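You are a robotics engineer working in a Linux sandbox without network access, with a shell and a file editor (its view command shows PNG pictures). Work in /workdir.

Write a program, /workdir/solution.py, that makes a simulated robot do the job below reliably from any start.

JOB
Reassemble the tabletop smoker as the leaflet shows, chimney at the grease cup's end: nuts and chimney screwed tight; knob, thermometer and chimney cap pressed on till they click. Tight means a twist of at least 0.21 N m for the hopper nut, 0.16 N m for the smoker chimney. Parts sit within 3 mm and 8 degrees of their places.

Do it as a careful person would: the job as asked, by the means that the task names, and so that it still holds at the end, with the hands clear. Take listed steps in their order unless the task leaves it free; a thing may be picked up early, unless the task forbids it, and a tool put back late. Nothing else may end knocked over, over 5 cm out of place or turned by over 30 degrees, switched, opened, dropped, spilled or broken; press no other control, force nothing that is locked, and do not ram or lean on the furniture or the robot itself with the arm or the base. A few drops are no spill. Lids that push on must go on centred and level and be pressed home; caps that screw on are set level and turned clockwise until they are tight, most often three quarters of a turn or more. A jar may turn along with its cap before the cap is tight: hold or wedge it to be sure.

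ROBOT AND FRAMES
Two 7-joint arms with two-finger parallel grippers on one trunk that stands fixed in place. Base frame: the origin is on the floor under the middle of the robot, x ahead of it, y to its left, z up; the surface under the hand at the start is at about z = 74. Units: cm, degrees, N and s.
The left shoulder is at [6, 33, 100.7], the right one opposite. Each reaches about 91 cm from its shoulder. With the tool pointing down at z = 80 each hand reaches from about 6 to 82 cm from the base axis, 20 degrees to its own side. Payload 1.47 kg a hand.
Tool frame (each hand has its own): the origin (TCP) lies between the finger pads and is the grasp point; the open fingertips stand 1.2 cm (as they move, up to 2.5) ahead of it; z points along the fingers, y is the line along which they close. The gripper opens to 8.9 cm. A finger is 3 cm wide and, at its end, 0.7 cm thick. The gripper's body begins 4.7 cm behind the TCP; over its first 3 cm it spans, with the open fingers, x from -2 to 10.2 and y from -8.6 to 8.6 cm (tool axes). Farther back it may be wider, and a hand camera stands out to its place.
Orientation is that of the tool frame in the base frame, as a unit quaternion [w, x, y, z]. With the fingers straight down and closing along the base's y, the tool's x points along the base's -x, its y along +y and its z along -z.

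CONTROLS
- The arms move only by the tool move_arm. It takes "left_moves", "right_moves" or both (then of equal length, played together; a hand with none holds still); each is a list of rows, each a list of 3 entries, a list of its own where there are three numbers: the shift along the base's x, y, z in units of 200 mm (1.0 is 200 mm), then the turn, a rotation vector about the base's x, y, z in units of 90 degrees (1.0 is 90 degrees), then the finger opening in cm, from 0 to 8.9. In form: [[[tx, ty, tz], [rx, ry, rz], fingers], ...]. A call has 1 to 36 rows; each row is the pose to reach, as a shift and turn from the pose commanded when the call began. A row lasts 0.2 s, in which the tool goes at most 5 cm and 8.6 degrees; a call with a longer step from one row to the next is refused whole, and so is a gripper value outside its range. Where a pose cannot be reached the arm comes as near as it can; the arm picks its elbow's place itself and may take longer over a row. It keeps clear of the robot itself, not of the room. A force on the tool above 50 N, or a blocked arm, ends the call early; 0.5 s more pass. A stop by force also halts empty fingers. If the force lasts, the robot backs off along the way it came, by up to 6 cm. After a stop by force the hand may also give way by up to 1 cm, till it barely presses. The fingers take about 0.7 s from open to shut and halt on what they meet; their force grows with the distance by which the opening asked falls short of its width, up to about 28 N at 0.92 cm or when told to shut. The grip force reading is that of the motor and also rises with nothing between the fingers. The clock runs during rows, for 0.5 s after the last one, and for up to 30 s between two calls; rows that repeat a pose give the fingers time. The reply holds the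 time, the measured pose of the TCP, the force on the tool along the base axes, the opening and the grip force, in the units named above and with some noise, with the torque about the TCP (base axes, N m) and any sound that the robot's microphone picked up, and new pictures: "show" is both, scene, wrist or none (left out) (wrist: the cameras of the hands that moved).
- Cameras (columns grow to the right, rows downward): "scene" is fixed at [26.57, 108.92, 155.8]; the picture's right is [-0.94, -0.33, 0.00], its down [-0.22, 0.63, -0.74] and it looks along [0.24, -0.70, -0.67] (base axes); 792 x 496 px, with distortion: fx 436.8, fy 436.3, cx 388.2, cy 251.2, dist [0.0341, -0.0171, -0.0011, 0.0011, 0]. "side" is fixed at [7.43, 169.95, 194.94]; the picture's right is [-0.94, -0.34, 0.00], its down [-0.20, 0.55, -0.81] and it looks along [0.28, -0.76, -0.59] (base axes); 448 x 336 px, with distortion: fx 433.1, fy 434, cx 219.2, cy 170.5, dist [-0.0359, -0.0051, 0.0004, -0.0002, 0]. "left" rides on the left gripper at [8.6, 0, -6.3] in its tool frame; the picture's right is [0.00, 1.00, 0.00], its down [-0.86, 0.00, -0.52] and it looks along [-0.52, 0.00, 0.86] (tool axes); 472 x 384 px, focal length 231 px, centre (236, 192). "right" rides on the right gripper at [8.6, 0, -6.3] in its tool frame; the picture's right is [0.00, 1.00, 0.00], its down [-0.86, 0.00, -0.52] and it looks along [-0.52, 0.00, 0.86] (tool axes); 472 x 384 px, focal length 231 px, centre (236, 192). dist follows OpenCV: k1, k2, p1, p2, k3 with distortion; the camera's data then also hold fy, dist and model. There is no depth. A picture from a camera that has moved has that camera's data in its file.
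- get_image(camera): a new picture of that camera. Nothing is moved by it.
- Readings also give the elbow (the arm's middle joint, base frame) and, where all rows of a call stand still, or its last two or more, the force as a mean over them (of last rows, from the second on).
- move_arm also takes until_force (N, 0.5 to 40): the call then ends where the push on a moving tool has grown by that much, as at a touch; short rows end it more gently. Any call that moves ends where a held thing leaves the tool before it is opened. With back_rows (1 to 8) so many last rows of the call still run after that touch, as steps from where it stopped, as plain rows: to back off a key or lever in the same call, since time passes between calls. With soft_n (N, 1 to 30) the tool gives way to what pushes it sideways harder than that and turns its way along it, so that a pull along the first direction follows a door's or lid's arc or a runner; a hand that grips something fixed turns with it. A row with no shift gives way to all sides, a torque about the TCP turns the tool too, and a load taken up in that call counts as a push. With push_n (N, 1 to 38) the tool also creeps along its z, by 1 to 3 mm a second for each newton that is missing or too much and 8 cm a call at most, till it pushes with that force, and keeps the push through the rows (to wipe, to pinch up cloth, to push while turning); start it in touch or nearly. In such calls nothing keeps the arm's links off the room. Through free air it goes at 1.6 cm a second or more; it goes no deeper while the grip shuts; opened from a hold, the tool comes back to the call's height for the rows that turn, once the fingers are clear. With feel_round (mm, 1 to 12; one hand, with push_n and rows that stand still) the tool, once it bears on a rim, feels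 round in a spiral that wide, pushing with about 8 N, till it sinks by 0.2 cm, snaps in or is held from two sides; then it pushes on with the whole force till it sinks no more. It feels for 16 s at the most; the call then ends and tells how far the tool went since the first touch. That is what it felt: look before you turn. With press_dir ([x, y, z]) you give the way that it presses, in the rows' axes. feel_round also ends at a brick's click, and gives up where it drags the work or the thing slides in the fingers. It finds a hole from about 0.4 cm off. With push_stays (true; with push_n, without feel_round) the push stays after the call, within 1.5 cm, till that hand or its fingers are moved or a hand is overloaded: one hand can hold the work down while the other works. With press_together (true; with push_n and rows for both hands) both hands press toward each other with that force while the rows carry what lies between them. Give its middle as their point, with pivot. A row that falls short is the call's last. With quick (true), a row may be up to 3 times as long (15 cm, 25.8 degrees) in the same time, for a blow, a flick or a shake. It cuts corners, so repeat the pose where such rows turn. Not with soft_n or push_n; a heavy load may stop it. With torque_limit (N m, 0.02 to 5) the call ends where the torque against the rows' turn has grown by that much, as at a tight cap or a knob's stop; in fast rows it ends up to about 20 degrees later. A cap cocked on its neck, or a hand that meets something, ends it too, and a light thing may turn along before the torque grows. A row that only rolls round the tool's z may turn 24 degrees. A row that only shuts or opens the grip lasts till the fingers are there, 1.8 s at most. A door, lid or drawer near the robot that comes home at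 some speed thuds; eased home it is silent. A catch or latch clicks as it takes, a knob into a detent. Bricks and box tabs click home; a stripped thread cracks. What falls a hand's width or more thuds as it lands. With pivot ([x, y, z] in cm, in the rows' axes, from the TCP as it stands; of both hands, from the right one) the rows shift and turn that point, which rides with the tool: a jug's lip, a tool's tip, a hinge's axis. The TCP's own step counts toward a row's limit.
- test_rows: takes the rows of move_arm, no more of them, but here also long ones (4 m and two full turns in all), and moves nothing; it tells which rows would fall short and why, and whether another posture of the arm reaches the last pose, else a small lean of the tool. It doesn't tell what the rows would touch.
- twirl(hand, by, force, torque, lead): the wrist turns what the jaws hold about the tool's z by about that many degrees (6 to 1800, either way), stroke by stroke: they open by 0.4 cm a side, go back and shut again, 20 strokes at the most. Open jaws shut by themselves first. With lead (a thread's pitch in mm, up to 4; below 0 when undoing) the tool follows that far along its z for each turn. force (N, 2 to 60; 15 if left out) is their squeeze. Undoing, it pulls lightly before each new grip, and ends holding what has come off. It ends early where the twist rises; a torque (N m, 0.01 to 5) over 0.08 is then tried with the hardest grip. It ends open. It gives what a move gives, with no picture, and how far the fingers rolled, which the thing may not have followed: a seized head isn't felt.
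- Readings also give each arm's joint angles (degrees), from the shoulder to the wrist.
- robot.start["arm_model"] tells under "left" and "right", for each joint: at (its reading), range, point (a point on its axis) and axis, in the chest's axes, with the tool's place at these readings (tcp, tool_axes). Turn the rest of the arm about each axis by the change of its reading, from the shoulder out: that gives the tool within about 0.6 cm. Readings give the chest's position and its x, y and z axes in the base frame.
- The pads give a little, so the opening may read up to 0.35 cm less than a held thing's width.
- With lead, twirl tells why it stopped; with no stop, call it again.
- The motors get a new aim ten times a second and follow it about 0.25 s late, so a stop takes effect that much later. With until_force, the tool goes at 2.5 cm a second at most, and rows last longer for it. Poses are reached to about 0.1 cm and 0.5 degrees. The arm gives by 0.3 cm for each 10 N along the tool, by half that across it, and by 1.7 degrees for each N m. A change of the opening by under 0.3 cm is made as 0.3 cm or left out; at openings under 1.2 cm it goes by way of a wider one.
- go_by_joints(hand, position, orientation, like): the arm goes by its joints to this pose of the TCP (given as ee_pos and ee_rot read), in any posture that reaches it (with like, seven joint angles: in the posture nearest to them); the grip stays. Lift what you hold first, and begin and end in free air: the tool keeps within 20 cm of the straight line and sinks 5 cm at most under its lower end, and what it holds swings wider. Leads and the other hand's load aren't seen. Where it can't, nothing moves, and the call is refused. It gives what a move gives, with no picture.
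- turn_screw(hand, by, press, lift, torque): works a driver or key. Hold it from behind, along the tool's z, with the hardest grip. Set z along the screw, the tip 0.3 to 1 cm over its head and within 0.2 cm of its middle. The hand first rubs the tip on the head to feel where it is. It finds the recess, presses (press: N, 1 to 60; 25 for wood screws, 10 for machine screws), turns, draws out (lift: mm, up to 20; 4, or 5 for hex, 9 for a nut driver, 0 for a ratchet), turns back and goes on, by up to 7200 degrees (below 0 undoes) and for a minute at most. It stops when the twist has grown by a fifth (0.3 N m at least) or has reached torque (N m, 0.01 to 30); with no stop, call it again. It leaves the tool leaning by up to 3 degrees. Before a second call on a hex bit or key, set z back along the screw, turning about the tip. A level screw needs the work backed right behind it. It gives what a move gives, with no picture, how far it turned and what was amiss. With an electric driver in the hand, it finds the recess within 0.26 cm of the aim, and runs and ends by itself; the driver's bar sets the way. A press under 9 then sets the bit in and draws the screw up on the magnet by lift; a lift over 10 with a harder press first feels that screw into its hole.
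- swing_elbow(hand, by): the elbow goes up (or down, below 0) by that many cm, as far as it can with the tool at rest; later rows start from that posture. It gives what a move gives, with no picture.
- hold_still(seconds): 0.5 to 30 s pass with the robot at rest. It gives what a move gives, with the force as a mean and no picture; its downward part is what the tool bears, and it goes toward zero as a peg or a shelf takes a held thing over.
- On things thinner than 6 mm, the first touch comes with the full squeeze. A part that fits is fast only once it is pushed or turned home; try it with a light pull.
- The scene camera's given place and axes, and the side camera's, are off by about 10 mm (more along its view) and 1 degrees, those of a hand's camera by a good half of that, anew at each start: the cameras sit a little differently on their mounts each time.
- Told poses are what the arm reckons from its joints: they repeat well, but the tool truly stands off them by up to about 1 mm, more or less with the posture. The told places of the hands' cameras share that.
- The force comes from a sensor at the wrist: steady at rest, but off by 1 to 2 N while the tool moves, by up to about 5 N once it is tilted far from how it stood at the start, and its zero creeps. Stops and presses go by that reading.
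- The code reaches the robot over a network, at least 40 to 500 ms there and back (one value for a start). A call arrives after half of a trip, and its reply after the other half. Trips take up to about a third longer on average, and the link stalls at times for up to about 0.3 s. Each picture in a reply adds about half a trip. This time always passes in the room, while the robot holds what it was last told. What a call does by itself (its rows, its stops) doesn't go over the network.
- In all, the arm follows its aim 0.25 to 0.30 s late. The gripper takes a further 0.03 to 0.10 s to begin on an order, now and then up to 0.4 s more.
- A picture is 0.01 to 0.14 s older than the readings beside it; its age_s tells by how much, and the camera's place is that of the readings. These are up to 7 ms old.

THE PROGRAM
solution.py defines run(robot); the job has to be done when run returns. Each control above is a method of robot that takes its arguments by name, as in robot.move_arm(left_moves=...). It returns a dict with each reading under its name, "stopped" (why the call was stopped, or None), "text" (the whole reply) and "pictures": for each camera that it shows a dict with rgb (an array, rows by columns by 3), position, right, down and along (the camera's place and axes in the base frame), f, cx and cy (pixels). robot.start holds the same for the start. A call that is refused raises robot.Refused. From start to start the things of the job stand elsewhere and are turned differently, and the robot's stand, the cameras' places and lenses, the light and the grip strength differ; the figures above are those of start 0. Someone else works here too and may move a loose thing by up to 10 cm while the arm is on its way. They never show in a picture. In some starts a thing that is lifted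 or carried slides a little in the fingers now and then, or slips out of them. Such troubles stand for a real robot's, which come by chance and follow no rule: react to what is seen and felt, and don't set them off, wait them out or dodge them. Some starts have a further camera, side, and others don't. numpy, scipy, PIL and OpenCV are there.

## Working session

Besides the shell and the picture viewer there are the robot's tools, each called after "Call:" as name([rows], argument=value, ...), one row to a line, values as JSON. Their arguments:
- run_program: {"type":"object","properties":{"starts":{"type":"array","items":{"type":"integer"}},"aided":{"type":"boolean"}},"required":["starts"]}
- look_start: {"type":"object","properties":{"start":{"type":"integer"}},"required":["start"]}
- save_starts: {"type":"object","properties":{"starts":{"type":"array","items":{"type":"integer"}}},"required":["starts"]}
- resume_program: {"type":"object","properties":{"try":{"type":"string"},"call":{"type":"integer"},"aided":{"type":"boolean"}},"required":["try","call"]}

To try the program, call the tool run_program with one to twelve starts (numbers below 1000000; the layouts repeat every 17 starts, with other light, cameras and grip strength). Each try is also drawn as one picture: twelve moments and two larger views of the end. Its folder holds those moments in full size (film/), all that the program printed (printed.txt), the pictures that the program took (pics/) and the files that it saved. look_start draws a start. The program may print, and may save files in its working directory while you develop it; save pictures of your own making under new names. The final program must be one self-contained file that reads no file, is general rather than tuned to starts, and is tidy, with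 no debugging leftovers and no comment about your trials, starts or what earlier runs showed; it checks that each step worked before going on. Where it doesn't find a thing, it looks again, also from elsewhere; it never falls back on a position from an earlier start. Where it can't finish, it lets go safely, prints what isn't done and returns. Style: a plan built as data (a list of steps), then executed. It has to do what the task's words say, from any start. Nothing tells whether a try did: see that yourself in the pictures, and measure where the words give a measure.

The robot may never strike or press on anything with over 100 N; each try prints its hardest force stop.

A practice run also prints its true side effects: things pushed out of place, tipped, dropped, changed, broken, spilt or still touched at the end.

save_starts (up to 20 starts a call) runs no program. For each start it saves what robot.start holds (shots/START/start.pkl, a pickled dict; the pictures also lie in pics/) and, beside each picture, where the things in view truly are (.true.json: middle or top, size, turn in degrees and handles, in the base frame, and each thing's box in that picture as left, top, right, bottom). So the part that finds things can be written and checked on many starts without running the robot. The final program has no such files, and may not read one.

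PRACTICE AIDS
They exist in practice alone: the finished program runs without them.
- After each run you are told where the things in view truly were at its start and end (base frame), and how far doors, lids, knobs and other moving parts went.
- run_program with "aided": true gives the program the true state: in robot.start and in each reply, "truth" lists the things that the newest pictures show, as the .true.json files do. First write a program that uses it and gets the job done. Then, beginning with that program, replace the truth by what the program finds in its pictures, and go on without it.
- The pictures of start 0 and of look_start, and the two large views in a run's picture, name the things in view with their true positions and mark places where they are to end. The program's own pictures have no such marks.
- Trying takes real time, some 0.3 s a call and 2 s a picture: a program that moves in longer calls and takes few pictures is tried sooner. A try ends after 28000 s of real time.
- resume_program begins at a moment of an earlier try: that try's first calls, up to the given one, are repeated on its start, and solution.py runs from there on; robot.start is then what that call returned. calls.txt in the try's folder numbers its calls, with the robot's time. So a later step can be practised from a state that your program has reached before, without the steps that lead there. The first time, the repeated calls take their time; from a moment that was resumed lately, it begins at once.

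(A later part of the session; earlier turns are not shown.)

```bash
cd /workdir && grep '^#' runs/012_start10/log.txt | cut -c1-170 | sed 's/  */ /g' | grep -v "^# gap" | head -150
```

```text
# missing [] level 74.04 [('hood', 0.63), ('smoker', 0.52), ('pan', 0.76), ('grate', 0.65), ('cover', 0.64), ('hopper', 0.63), ('baffle', 0.61), ('grate', 0.59), ('stand'
# take knob right tilt 0 cost 0.0 edges 0.74 colour 0.76 moved [ 0.06 0.01 -0.07] -1.9
# in hand knob edges 0.72 [-0.07 0.02 0.06] [-0.1 0.2 0. ]
# in hand knob edges 0.80 [-0.13 0. 0.08] [-0.1 -0.1 -0. ]
# in hand knob edges 0.73 [-0.08 -0.01 0.05] [-0.1 0. 0. ]
# host smoker edges 0.56 [ 0.01 0.01 -0.01] yaw 0.09
# SEAT knob short 0.14 [ 0.4 -0.1 0.4] stopped in row 12 (right hand): the force on the tool changed by as much as was asked; the commanded pose now lies on the row's li
# PRESS knob short -0.25
# CHECK knob edges 0.80 [-0. -0.05 0.17] [-0.2 -0.3 -0. ]
# take fan right tilt 20 cost 2.5 edges 0.49 colour 0.90 moved [-0.04 -0.09 -0.1 ] -1.4
# in hand fan edges 0.69 [-0.08 0. 0.49] [-0.1 0.2 0.1]
# in hand fan edges 0.72 [-0.03 -0.01 0.4 ] [-0.3 2.3 -0.4]
# in hand fan edges 0.72 [ 0.03 -0. 0.37] [0.2 1.4 0. ]
# host smoker edges 0.59 [-0. -0.04 -0.04] yaw 0.06
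# SEAT fan short 1.24 [0.3 0. 0.6] stopped in row 7 (right hand): the force on the tool changed by as much as was asked; the commanded pose now lies on the row's line, a
# FEEL fan short 0.04 [ 0.01 -0.46]
# CHECK fan edges 0.71 [-0.27 0.02 -0.12] [1.3 1.9 0.4]
# take motor left tilt 38 cost 3.6 edges 0.70 colour 0.77 moved [ 0.04 0.05 -0.07] 0.0
# in hand motor edges 0.67 [-0.04 0. 0.09] [-0.2 -0.1 -0. ]
# in hand motor edges 0.67 [ 0.06 -0.03 0.01] [-0.1 -0.2 0.2]
# in hand motor edges 0.63 [-0.02 -0.01 0.08] [-0. -0.1 0.1]
# host smoker edges 0.67 [0.03 0.02 0.06] yaw -0.01
# SEAT motor short 0.10 [ 0.4 0.9 -1.3] stopped in row 15 (left hand): the force on the tool changed by as much as was asked; the commanded pose now lies on the row's li
# CHECK motor edges 0.69 [ 0.06 -0.07 -0.06] [-0.3 -1. -0.1]
# take auger right tilt 21 cost 7.3 edges 0.69 colour 0.83 moved [-0.1 -0.01 -0.2 ] 0.5
# in hand auger edges 0.63 [-0.1 0.04 -0.02] [-0.8 0. 0.2]
# in hand auger edges 0.60 [-0.17 0. 0.02] [-0.2 -0.7 0.5]
# in hand auger edges 0.61 [-0.11 0.01 -0.02] [-0.3 -0.2 0.6]
# host smoker edges 0.59 [-0.03 -0.03 0. ] yaw -0.02
# SEAT auger short 0.03 [0.2 0.3 0.2] stopped in row 17 (right hand): the force on the tool changed by as much as was asked; the commanded pose now lies on the row's line
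# CHECK auger edges 0.67 [-0.01 0.01 -0.01] [-0.9 0.1 -0.2]
# take hopper right tilt 0 cost 0.1 edges 0.65 colour 0.97 moved [ 0.07 -0.02 -0.17] 0.3
# in hand hopper edges 0.58 [-0.05 -0.01 0.12] [-0. -0.3 0.2]
# in hand hopper edges 0.56 [-0.06 0. 0.11] [-0.5 -0.2 0.3]
# in hand hopper edges 0.55 [-0.03 -0. 0.11] [-0.4 -0.1 0.2]
# host smoker edges 0.63 [ 0.02 -0.05 -0.03] yaw 0.02
# SEAT hopper short 0.35 [-0.6 -0.4 -0.4] stopped in row 18 (right hand): the force on the tool changed by as much as was asked; the commanded pose now lies on the row's 
# FEEL hopper short 0.08 [-0.07 -0.03]
# CHECK hopper edges 0.61 [0.03 0.01 0.31] [ 0.1 -0.1 -0.6]
# take nut right tilt 10 cost 1.2 edges 0.66 colour 0.89 moved [ 0.06 0.07 -0.02] -0.6
# in hand nut edges 0.49 [-0.11 0.01 -0.06] [-0.3 -2.9 -0.1]
# in hand nut edges 0.50 [-0.19 -0.02 -0.08] [-0.1 -1.8 -0.1]
# in hand nut edges 0.52 [-0.2 -0.01 -0.06] [-0. -2.5 -0. ]
# host smoker edges 0.66 [-0.01 -0.02 -0.04] yaw -0.00
# SEAT nut short 0.74 [0.7 0.1 0.6] stopped in row 10 (right hand): the force on the tool changed by as much as was asked; the commanded pose now lies on the row's line, 
# FEEL nut short 0.52 [0.05 0.06]
# TWIRL nut short 0.30
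# TWIRL nut short 0.08
# CHECK nut edges 0.66 [ 0.04 -0.08 0.49] [ 0.5 -0.3 -0.2]
# take nut right tilt 0 cost 0.9 edges 0.62 colour 0.88 moved [ 0.05 0.03 -0.11] 0.9
# in hand nut edges 0.51 [ 0.07 0.01 -0.14] [-0.2 0.1 -0. ]
# in hand nut edges 0.54 [ 0.01 -0.01 -0.1 ] [-0.1 0.1 0. ]
# in hand nut edges 0.53 [-0.06 -0. -0.04] [ 0. -0.4 -0. ]
# host smoker edges 0.57 [ 0.01 -0.03 0.01] yaw -0.03
# SEAT nut short 0.95 [-0.4 -0.1 -0.1] stopped in row 11 (right hand): the force on the tool changed by as much as was asked; the commanded pose now lies on the row's lin
# FEEL nut short 0.83 [0.02 0.05]
# TWIRL nut short 0.58
# TWIRL nut short 0.45
# CHECK nut edges 0.73 [ 0.02 -0.05 0.52] [ 0.4 -0.3 -0.2]
# take guard right tilt 0 cost 0.1 edges 0.63 colour 0.76 moved [ 0.07 -0.02 -0.02] 0.1
# in hand guard edges 0.57 [0.1 0.03 0.02] [-0.2 0.3 0.1]
# in hand guard edges 0.71 [ 0.08 0.01 -0. ] [ 0.1 0.1 -0. ]
# in hand guard edges 0.66 [0.1 0.01 0.04] [0.1 0.2 0. ]
# host hopper edges 0.61 [-0.02 0.09 0.32] yaw -0.07
# SEAT guard short 0.05 [ 0. -0.3 -0.3] stopped in row 22 (right hand): the force on the tool changed by as much as was asked; the commanded pose now lies on the row's l
# CHECK guard edges 0.67 [ 0.07 -0.02 0.07] [0.4 0.8 0.2]
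# take cover right tilt 0 cost 0.1 edges 0.81 colour 0.93 moved [ 0.08 0.02 -0.11] 0.0
# in hand cover edges 0.63 [0.03 0.02 0.02] [-0.1 -0.7 0.1]
# in hand cover edges 0.68 [ 0. 0.01 -0.01] [-0.2 -0.7 0.1]
# in hand cover edges 0.70 [ 0.03 -0. 0. ] [-0. -0.6 0.2]
# host hopper edges 0.60 [-0.05 0.11 0.2 ] yaw -0.06
# SEAT cover short 0.05 [-0.1 -0.5 -0.3] stopped in row 14 (right hand): the force on the tool changed by as much as was asked; the commanded pose now lies on the row's l
# CHECK cover edges 0.78 [ 0.05 -0.08 0.04] [-0.1 0.2 0.1]
# take cup left tilt 20 cost 2.1 edges 0.70 colour 0.86 moved [ 0.02 -0.01 0.06] 1.7
# in hand cup edges 0.65 [-0. 0.01 0.02] [-0.2 -0.8 -0. ]
# in hand cup edges 0.71 [ 0.03 -0.03 0.06] [ 0.1 -1.2 0.2]
# in hand cup edges 0.69 [ 0.01 -0.04 0.08] [ 0.6 -1.3 0.4]
# host smoker edges 0.64 [0.04 0.01 0.07] yaw 0.02
# SEAT cup short 0.07 [0.6 0.7 0.8] stopped in row 17 (left hand): the force on the tool changed by as much as was asked; the commanded pose now lies on the row's line, a
# CHECK cup edges 0.73 [-0.06 0.03 0.05] [ 0.5 0. -0.2]
# take pot left tilt 0 cost 1.2 edges 0.68 colour 0.76 moved [ 0.04 0.06 -0.01] 0.6
# in hand pot edges 0.54 [-0.31 0.02 0.32] [-0.5 -1.1 -0. ]
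# in hand pot edges 0.51 [-0.19 0. 0.11] [-0.3 -1.4 0. ]
# in hand pot edges 0.55 [-0.18 -0.01 0.11] [-0.3 -1.3 0. ]
# host smoker edges 0.64 [0.04 0.03 0.08] yaw 0.17
# SEAT pot short 0.07 [ 0.4 0.6 -0.4] stopped in row 15 (left hand): the force on the tool changed by as much as was asked; the commanded pose now lies on the row's line
# CHECK pot edges 0.69 [ 0.1 -0.01 0.09] [ 0.8 0.5 -0.3]
# take plate left tilt 0 cost 4.3 edges 0.73 colour 0.95 moved [ 0. 0.03 -0.06] -1.7
# in hand plate edges 0.68 [ 0.13 0.01 -0.06] [-0.4 -1.4 0.1]
# in hand plate edges 0.62 [ 0.15 -0.01 -0.05] [ 0.3 -1. 0.1]
# in hand plate edges 0.63 [ 0.19 -0.01 -0.04] [ 0.1 -1.2 0. ]
# host pot edges 0.70 [ 0.12 -0.01 -0. ] yaw 0.01
# SEAT plate short 0.06 [-0.1 1. 0.4] stopped in row 24 (left hand): the force on the tool changed by as much as was asked; the commanded pose now lies on the row's li
# CHECK plate edges 0.61 [-0.02 -0.14 0.13] [ 0.3 0.8 -0.1]
# take baffle left tilt 0 cost 0.6 edges 0.73 colour 0.91 moved [ 0.09 -0.08 -0.13] 0.2
# in hand baffle edges 0.72 [-0.02 0.01 -0.04] [ 0.1 0.3 -0.1]
# in hand baffle edges 0.69 [ 0.15 -0.01 -0.12] [-0.2 -0.1 -0.1]
# in hand baffle edges 0.65 [ 0.08 -0. -0.14] [ 0.4 -0.3 -0.1]
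# host smoker edges 0.58 [0.05 0.08 0.06] yaw 0.03
# SEAT baffle short -0.06 [ 0. 0.7 -1.9] stopped in row 27 (left hand): the force on the tool changed by as much as was asked; the commanded pose now lies on the row's 
# CHECK baffle edges 0.72 [ 0.02 -0.11 -0.07] [ 0.2 -0.3 0. ]
# take pan left tilt 0 cost 0.5 edges 0.68 colour 0.87 moved [0.08 0.08 0.02] -0.0
# in hand pan edges 0.78 [-0.03 0.01 -0.15] [-0. 0.1 -0.1]
# in hand pan edges 0.63 [ 0.12 -0.01 -0.07] [ 0.3 0. -0.1]
# in hand pan edges 0.64 [ 0.14 -0.01 -0.09] [ 0.4 0.1 -0.1]
# host smoker edges 0.46 [0. 0. 0.] yaw -0.00
# SEAT pan short 0.04 [-0.1 0.4 -2.3] stopped in row 26 (left hand): the force on the tool changed by as much as was asked; the commanded pose now lies on the row's line
# CHECK pan edges 0.71 [-0.02 -0.05 0.18] [-0.2 -0.4 0. ]
# take grate right tilt 10 cost 0.8 edges 0.74 colour 0.95 moved [0.07 0.02 0.07] -0.0
# in hand grate edges 0.65 [0.06 0.03 0.09] [-0.2 0.1 -0. ]
# in hand grate edges 0.60 [0.05 0.02 0.08] [-0.1 -0. -0.1]
# in hand grate edges 0.62 [0.11 0. 0.08] [-0.2 -0.1 -0.1]
# host smoker edges 0.65 [ 0.07 -0.04 -0.07] yaw -0.00
# SEAT grate short 0.19 [-0.4 -0.9 -2.5] stopped in row 17 (right hand): the force on the tool changed by as much as was asked; the commanded pose now lies on the row's l
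# CHECK grate edges 0.69 [0.07 0.03 0.11] [-0.3 0.7 0. ]
# take grate right tilt 30 cost 4.4 edges 0.72 colour 0.92 moved [ 0.03 -0. 0.04] -0.2
# in hand grate edges 0.66 [0.08 0.02 0.03] [-0.1 0.2 -0. ]
# in hand grate edges 0.61 [ 0.04 0.03 -0.01] [ 0.2 0.3 -0. ]
# in hand grate edges 0.62 [0.16 0.05 0.08] [-0.1 0.2 -0.1]
# host smoker edges 0.70 [ 0.03 -0.03 -0.01] yaw 0.06
# SEAT grate short 0.04 [ 0.2 -0.4 -3.1] stopped in row 18 (right hand): the force on the tool changed by as much as was asked; the commanded pose now lies on the row's l
# CHECK grate edges 0.68 [-0.07 -0.06 0. ] [-0.3 0.3 0.1]
# take hood left tilt 20 cost 2.4 edges 0.80 colour 0.92 moved [ 0.06 -0.01 -0.03] 0.0
# in hand hood edges 0.78 [ 0.04 0.02 -0.07] [-0.3 -0.4 -0. ]
# in hand hood edges 0.77 [ 0.05 -0.04 -0.06] [-0.2 -0.1 -0.2]
# in hand hood edges 0.77 [ 0.07 -0.02 -0.05] [-0.3 0. -0.2]
# host smoker edges 0.00 [0. 0. 0.] yaw 0.00
# SEAT hood short -0.30 [ 0.4 1.5 -6.1] None
# CHECK hood edges 0.83 [-0.04 -0.17 -0.42] [-1. 0.2 0.3]
# take thermometer left tilt 10 cost 1.1 edges 0.68 colour 0.72 moved [-0.01 -0.08 0.01] 0.4
# in hand thermometer edges 0.67 [-0.39 -0. 0.27] [-0.5 0.1 -0.1]
# in hand thermometer edges 0.74 [ 0.34 0.01 -0.24] [-0.4 -3.9 -0.1]
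# in hand thermometer edges 0.65 [-0.28 0.01 0.08] [-0.1 -0.5 -0.1]
# host hood edges 0.60 [ 0.02 -0.05 -0.33] yaw 0.02
# SEAT thermometer short 1.68 [ 1.1 1.4 -2. ] stopped in row 12 (left hand): the force on the tool changed by as much as was asked; the commanded pose now lies on the ro
# FEEL thermometer short 0.04 [ 0.07 -0.02]
# PRESS thermometer short -0.38
# CHECK thermometer edges 0.70 [ 0.05 -0.1 0.39] [-0. 0.1 -0. ]
# take chimney left tilt 30 cost 3.8 edges 0.62 colour 0.84 moved [-0.02 -0.03 -0.05] 0.0
# in hand chimney edges 0.66 [ 0.03 -0.07 0.04] [ 0.1 -0.1 0.4]
# in hand chimney edges 0.65 [0.06 0.03 0.04] [0.1 0.5 0.4]
# set down chimney short 0.06
# take chimney left tilt 0 cost 0.3 edges 0.74 colour 0.59 moved [ 0.1 -0.06 0.06] 0.3
# in hand chimney edges 0.59 [-0.01 -0.01 -0.04] [ 0.3 -0.9 -0.1]
# in hand chimney edges 0.68 [-0.07 0.04 -0.06] [ 0.2 -0.6 -0. ]
# in hand chimney edges 0.66 [-0.03 0.06 -0.07] [ 0.3 -0.6 0. ]
# host hood edges 0.78 [ 0.03 -0.14 -0.57] yaw 0.04
# SEAT chimney short 0.64 [0.4 0.8 0.2] stopped in row 10 (left hand): the force on the tool changed by as much as was asked; the commanded pose now lies on the row's lin
# FEEL chimney short 0.40 [0.02 0.15]
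# TWIRL chimney short 0.06
```

View /workdir/runs/012_start10/film.png

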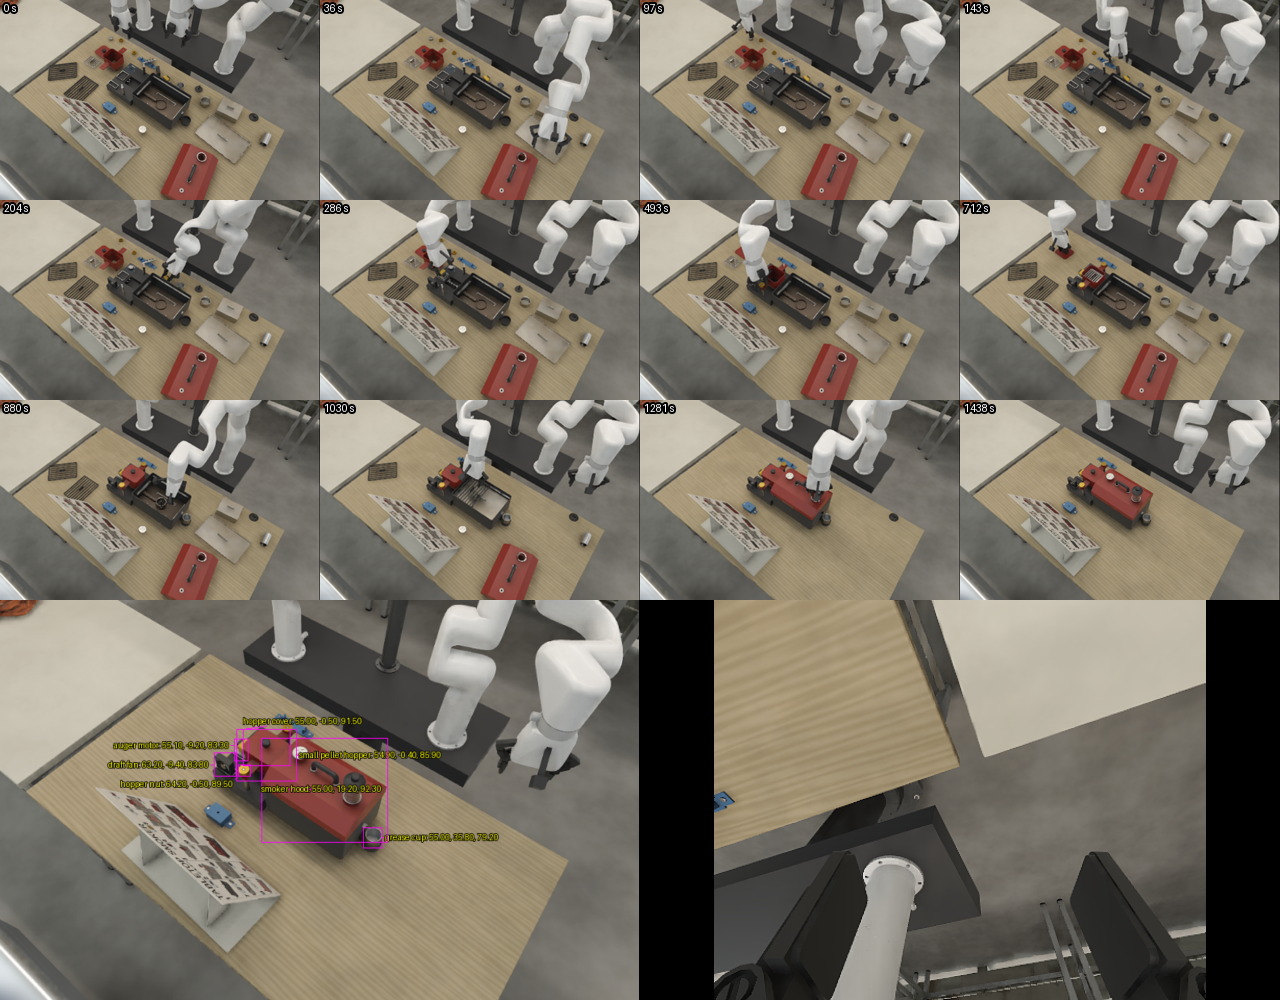

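```bash
cd /workdir && grep -v '^#' runs/012_start10/log.txt | grep -E "twirl|feel_round|until_force': 32|sound|heard" | sed -E "s/joint angles: \[[^]]*\] \| //; s/'press_dir': \[0, 0, -1\]//; s/wrist_//g" | cut -c1-520
```

```text
51 [166] move_arm {'right_moves': 20, 'until_force': 32} time_s: 123.2 | ee_pos: [47.8, -9.27, 83.49] | force: [0.3, -0.1, 1.8] | torque: [0.06, 0.05, 0.0] | opening: 2.88 | gripper_force: 27.8 | stopped in row 19 (right hand): the force on the tool changed by as much as was asked; the commanded pose now lies on the row's line, as far along as the tool got
75 [237] move_arm {'right_moves': 2, 'push_n': 8, 'feel_round': 3, } time_s: 171.8 | ee_pos: [63.24, -10.15, 86.95] | force: [0.6, 0.9, 0.2] | mean force: [-0.45, -0.28, 5.99] | torque: [-0.04, 0.04, 0.03] | opening: 2.0 | gripper_force: 28.0 | the right tool went since the first touch: [0.04, -0.4, -1.16] | stopped in row 2 (right hand): it sank and bears again, or is held from two sides; the commanded pose is now the measured one
144 [501] move_arm {'right_moves': 2, 'push_n': 8, 'feel_round': 3, } time_s: 338.1 | ee_pos: [54.93, -5.96, 90.19] | force: [1.0, -0.9, 2.8] | mean force: [-0.5, -0.95, 4.18] | torque: [0.1, -0.01, 0.73] | opening: 0.28 | gripper_force: 25.8 | the right tool went since the first touch: [-0.12, 0.01, -0.19]
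167 [615] move_arm {'right_moves': 2, 'push_n': 8, 'feel_round': 3, } time_s: 398.3 | ee_pos: [64.15, -0.68, 91.67] | force: [10.8, 8.6, 2.2] | mean force: [0.06, -0.37, 6.37] | torque: [0.09, -0.04, 0.02] | opening: 2.81 | gripper_force: 27.1 | the right tool went since the first touch: [0.03, 0.08, -0.22]
168 [685] twirl {'hand': 'right', 'by': 720, 'force': 20, 'torque': 0.3, 'lead': 1.25} time_s: 441.9 | ee_pos: [64.1, -0.79, 91.45] | force: [-0.1, 0.1, 0.1] | mean force: [-0.33, 0.03, -0.09] | torque: [-0.02, -0.01, 0.0] | opening: 4.21 | gripper_force: 0.0 | fingers rolled: 720.0 | strokes: 5
169 [771] twirl {'hand': 'right', 'by': 720, 'force': 20, 'torque': 0.3, 'lead': 1.25} time_s: 493.0 | ee_pos: [64.12, -0.82, 91.23] | force: [-0.4, 0.0, -0.2] | mean force: [-0.44, 0.0, -0.15] | torque: [0.01, -0.06, -0.01] | opening: 4.21 | gripper_force: 0.1 | fingers rolled: 720.0 | strokes: 5
192 [868] move_arm {'right_moves': 2, 'push_n': 8, 'feel_round': 3, } time_s: 550.2 | ee_pos: [45.81, -0.51, 91.8] | force: [0.6, 0.2, -0.4] | mean force: [0.36, -0.64, 7.12] | torque: [-0.01, 0.01, 0.0] | opening: 2.81 | gripper_force: 28.6 | the right tool went since the first touch: [0.01, 0.02, -0.1] | stopped in row 2 (right hand): it sank and bears again, or is held from two sides; the commanded pose is now the measured one
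193 [948] twirl {'hand': 'right', 'by': 720, 'force': 20, 'torque': 0.3, 'lead': 1.25} time_s: 593.0 | ee_pos: [45.79, -0.6, 91.55] | force: [-0.1, -0.1, -0.4] | mean force: [-0.15, 0.02, -0.39] | torque: [0.0, -0.02, 0.02] | opening: 4.21 | gripper_force: 0.2 | fingers rolled: 720.0 | strokes: 5
194 [1022] twirl {'hand': 'right', 'by': 720, 'force': 20, 'torque': 0.3, 'lead': 1.25} time_s: 642.1 | ee_pos: [45.77, -0.56, 91.42] | force: [-0.2, -0.2, -0.5] | mean force: [-0.23, -0.02, -0.59] | torque: [0.03, -0.05, 0.02] | opening: 4.23 | gripper_force: 0.0 | fingers rolled: 720.0 | strokes: 5
444 [1772] move_arm {'left_moves': 2, 'push_n': 25, 'feel_round': 3, } time_s: 1168.2 | ee_pos: [53.68, 10.14, 96.78] | force: [1.0, 1.5, -0.8] | mean force: [-0.75, 2.57, 10.41] | torque: [0.0, 0.0, -0.02] | opening: 4.12 | gripper_force: 27.9 | the left tool went since the first touch: [0.07, 0.0, -1.14] | heard: snap | stopped in row 2 (left hand): it sank and bears again, or is held from two sides; the commanded pose is now the measured one
445 [1791] move_arm {'left_moves': 20, 'until_force': 32} time_s: 1173.2 | ee_pos: [53.95, 10.07, 96.36] | force: [-5.0, 3.3, 21.0] | torque: [0.06, 0.09, -0.04] | opening: 4.12 | gripper_force: 28.1 | joint angles: [64.6, 5.7, -39.5, 115.6, 2.5, 49.1, 13.8]
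488 [2023] move_arm {'left_moves': 2, 'push_n': 8, 'feel_round': 3, } time_s: 1281.4 | ee_pos: [56.22, 28.18, 100.39] | force: [-0.4, -1.3, 7.5] | mean force: [-0.11, 0.53, 6.67] | torque: [-0.09, -0.02, 0.02] | opening: 3.52 | gripper_force: 27.9 | the left tool went since the first touch: [0.0, 0.08, -0.21]
489 [2134] twirl {'hand': 'left', 'by': 720, 'force': 20, 'torque': 0.24, 'lead': 1.25} time_s: 1323.3 | ee_pos: [55.96, 28.13, 100.05] | force: [0.5, 0.5, 0.0] | mean force: [0.31, 0.41, -0.24] | torque: [-0.09, 0.07, -0.01] | opening: 5.36 | gripper_force: 0.1 | fingers rolled: 720.0 | strokes: 5
490 [2224] twirl {'hand': 'left', 'by': 720, 'force': 20, 'torque': 0.24, 'lead': 1.25} time_s: 1359.7 | ee_pos: [56.04, 28.24, 99.88] | force: [0.3, 0.1, 0.1] | mean force: [0.26, 0.37, 0.22] | torque: [-0.03, 0.05, -0.01] | opening: 5.31 | gripper_force: 0.1 | fingers rolled: 320.0 | strokes: 4 | stopped: the twist at the wrist rose to the torque asked for
513 [2322] move_arm {'left_moves': 2, 'push_n': 25, 'feel_round': 3, } time_s: 1415.1 | ee_pos: [56.23, 28.5, 104.6] | force: [0.7, 0.1, 0.7] | mean force: [0.05, -0.57, 8.01] | torque: [-0.01, -0.01, 0.0] | opening: 2.0 | gripper_force: 28.0 | the left tool went since the first touch: [0.19, 0.35, -0.41] | heard: snap | stopped in row 2 (left hand): it sank and bears again, or is held from two sides; the commanded pose is now the measured one
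514 [2341] move_arm {'left_moves': 20, 'until_force': 32} time_s: 1420.0 | ee_pos: [56.22, 28.49, 104.58] | force: [-11.3, 1.3, 28.9] | torque: [0.15, 0.39, 0.04] | opening: 2.0 | gripper_force: 28.0 | joint angles: [-6.6, 4.2, 11.9, 99.4, -0.4, 75.4, 35.3]
```

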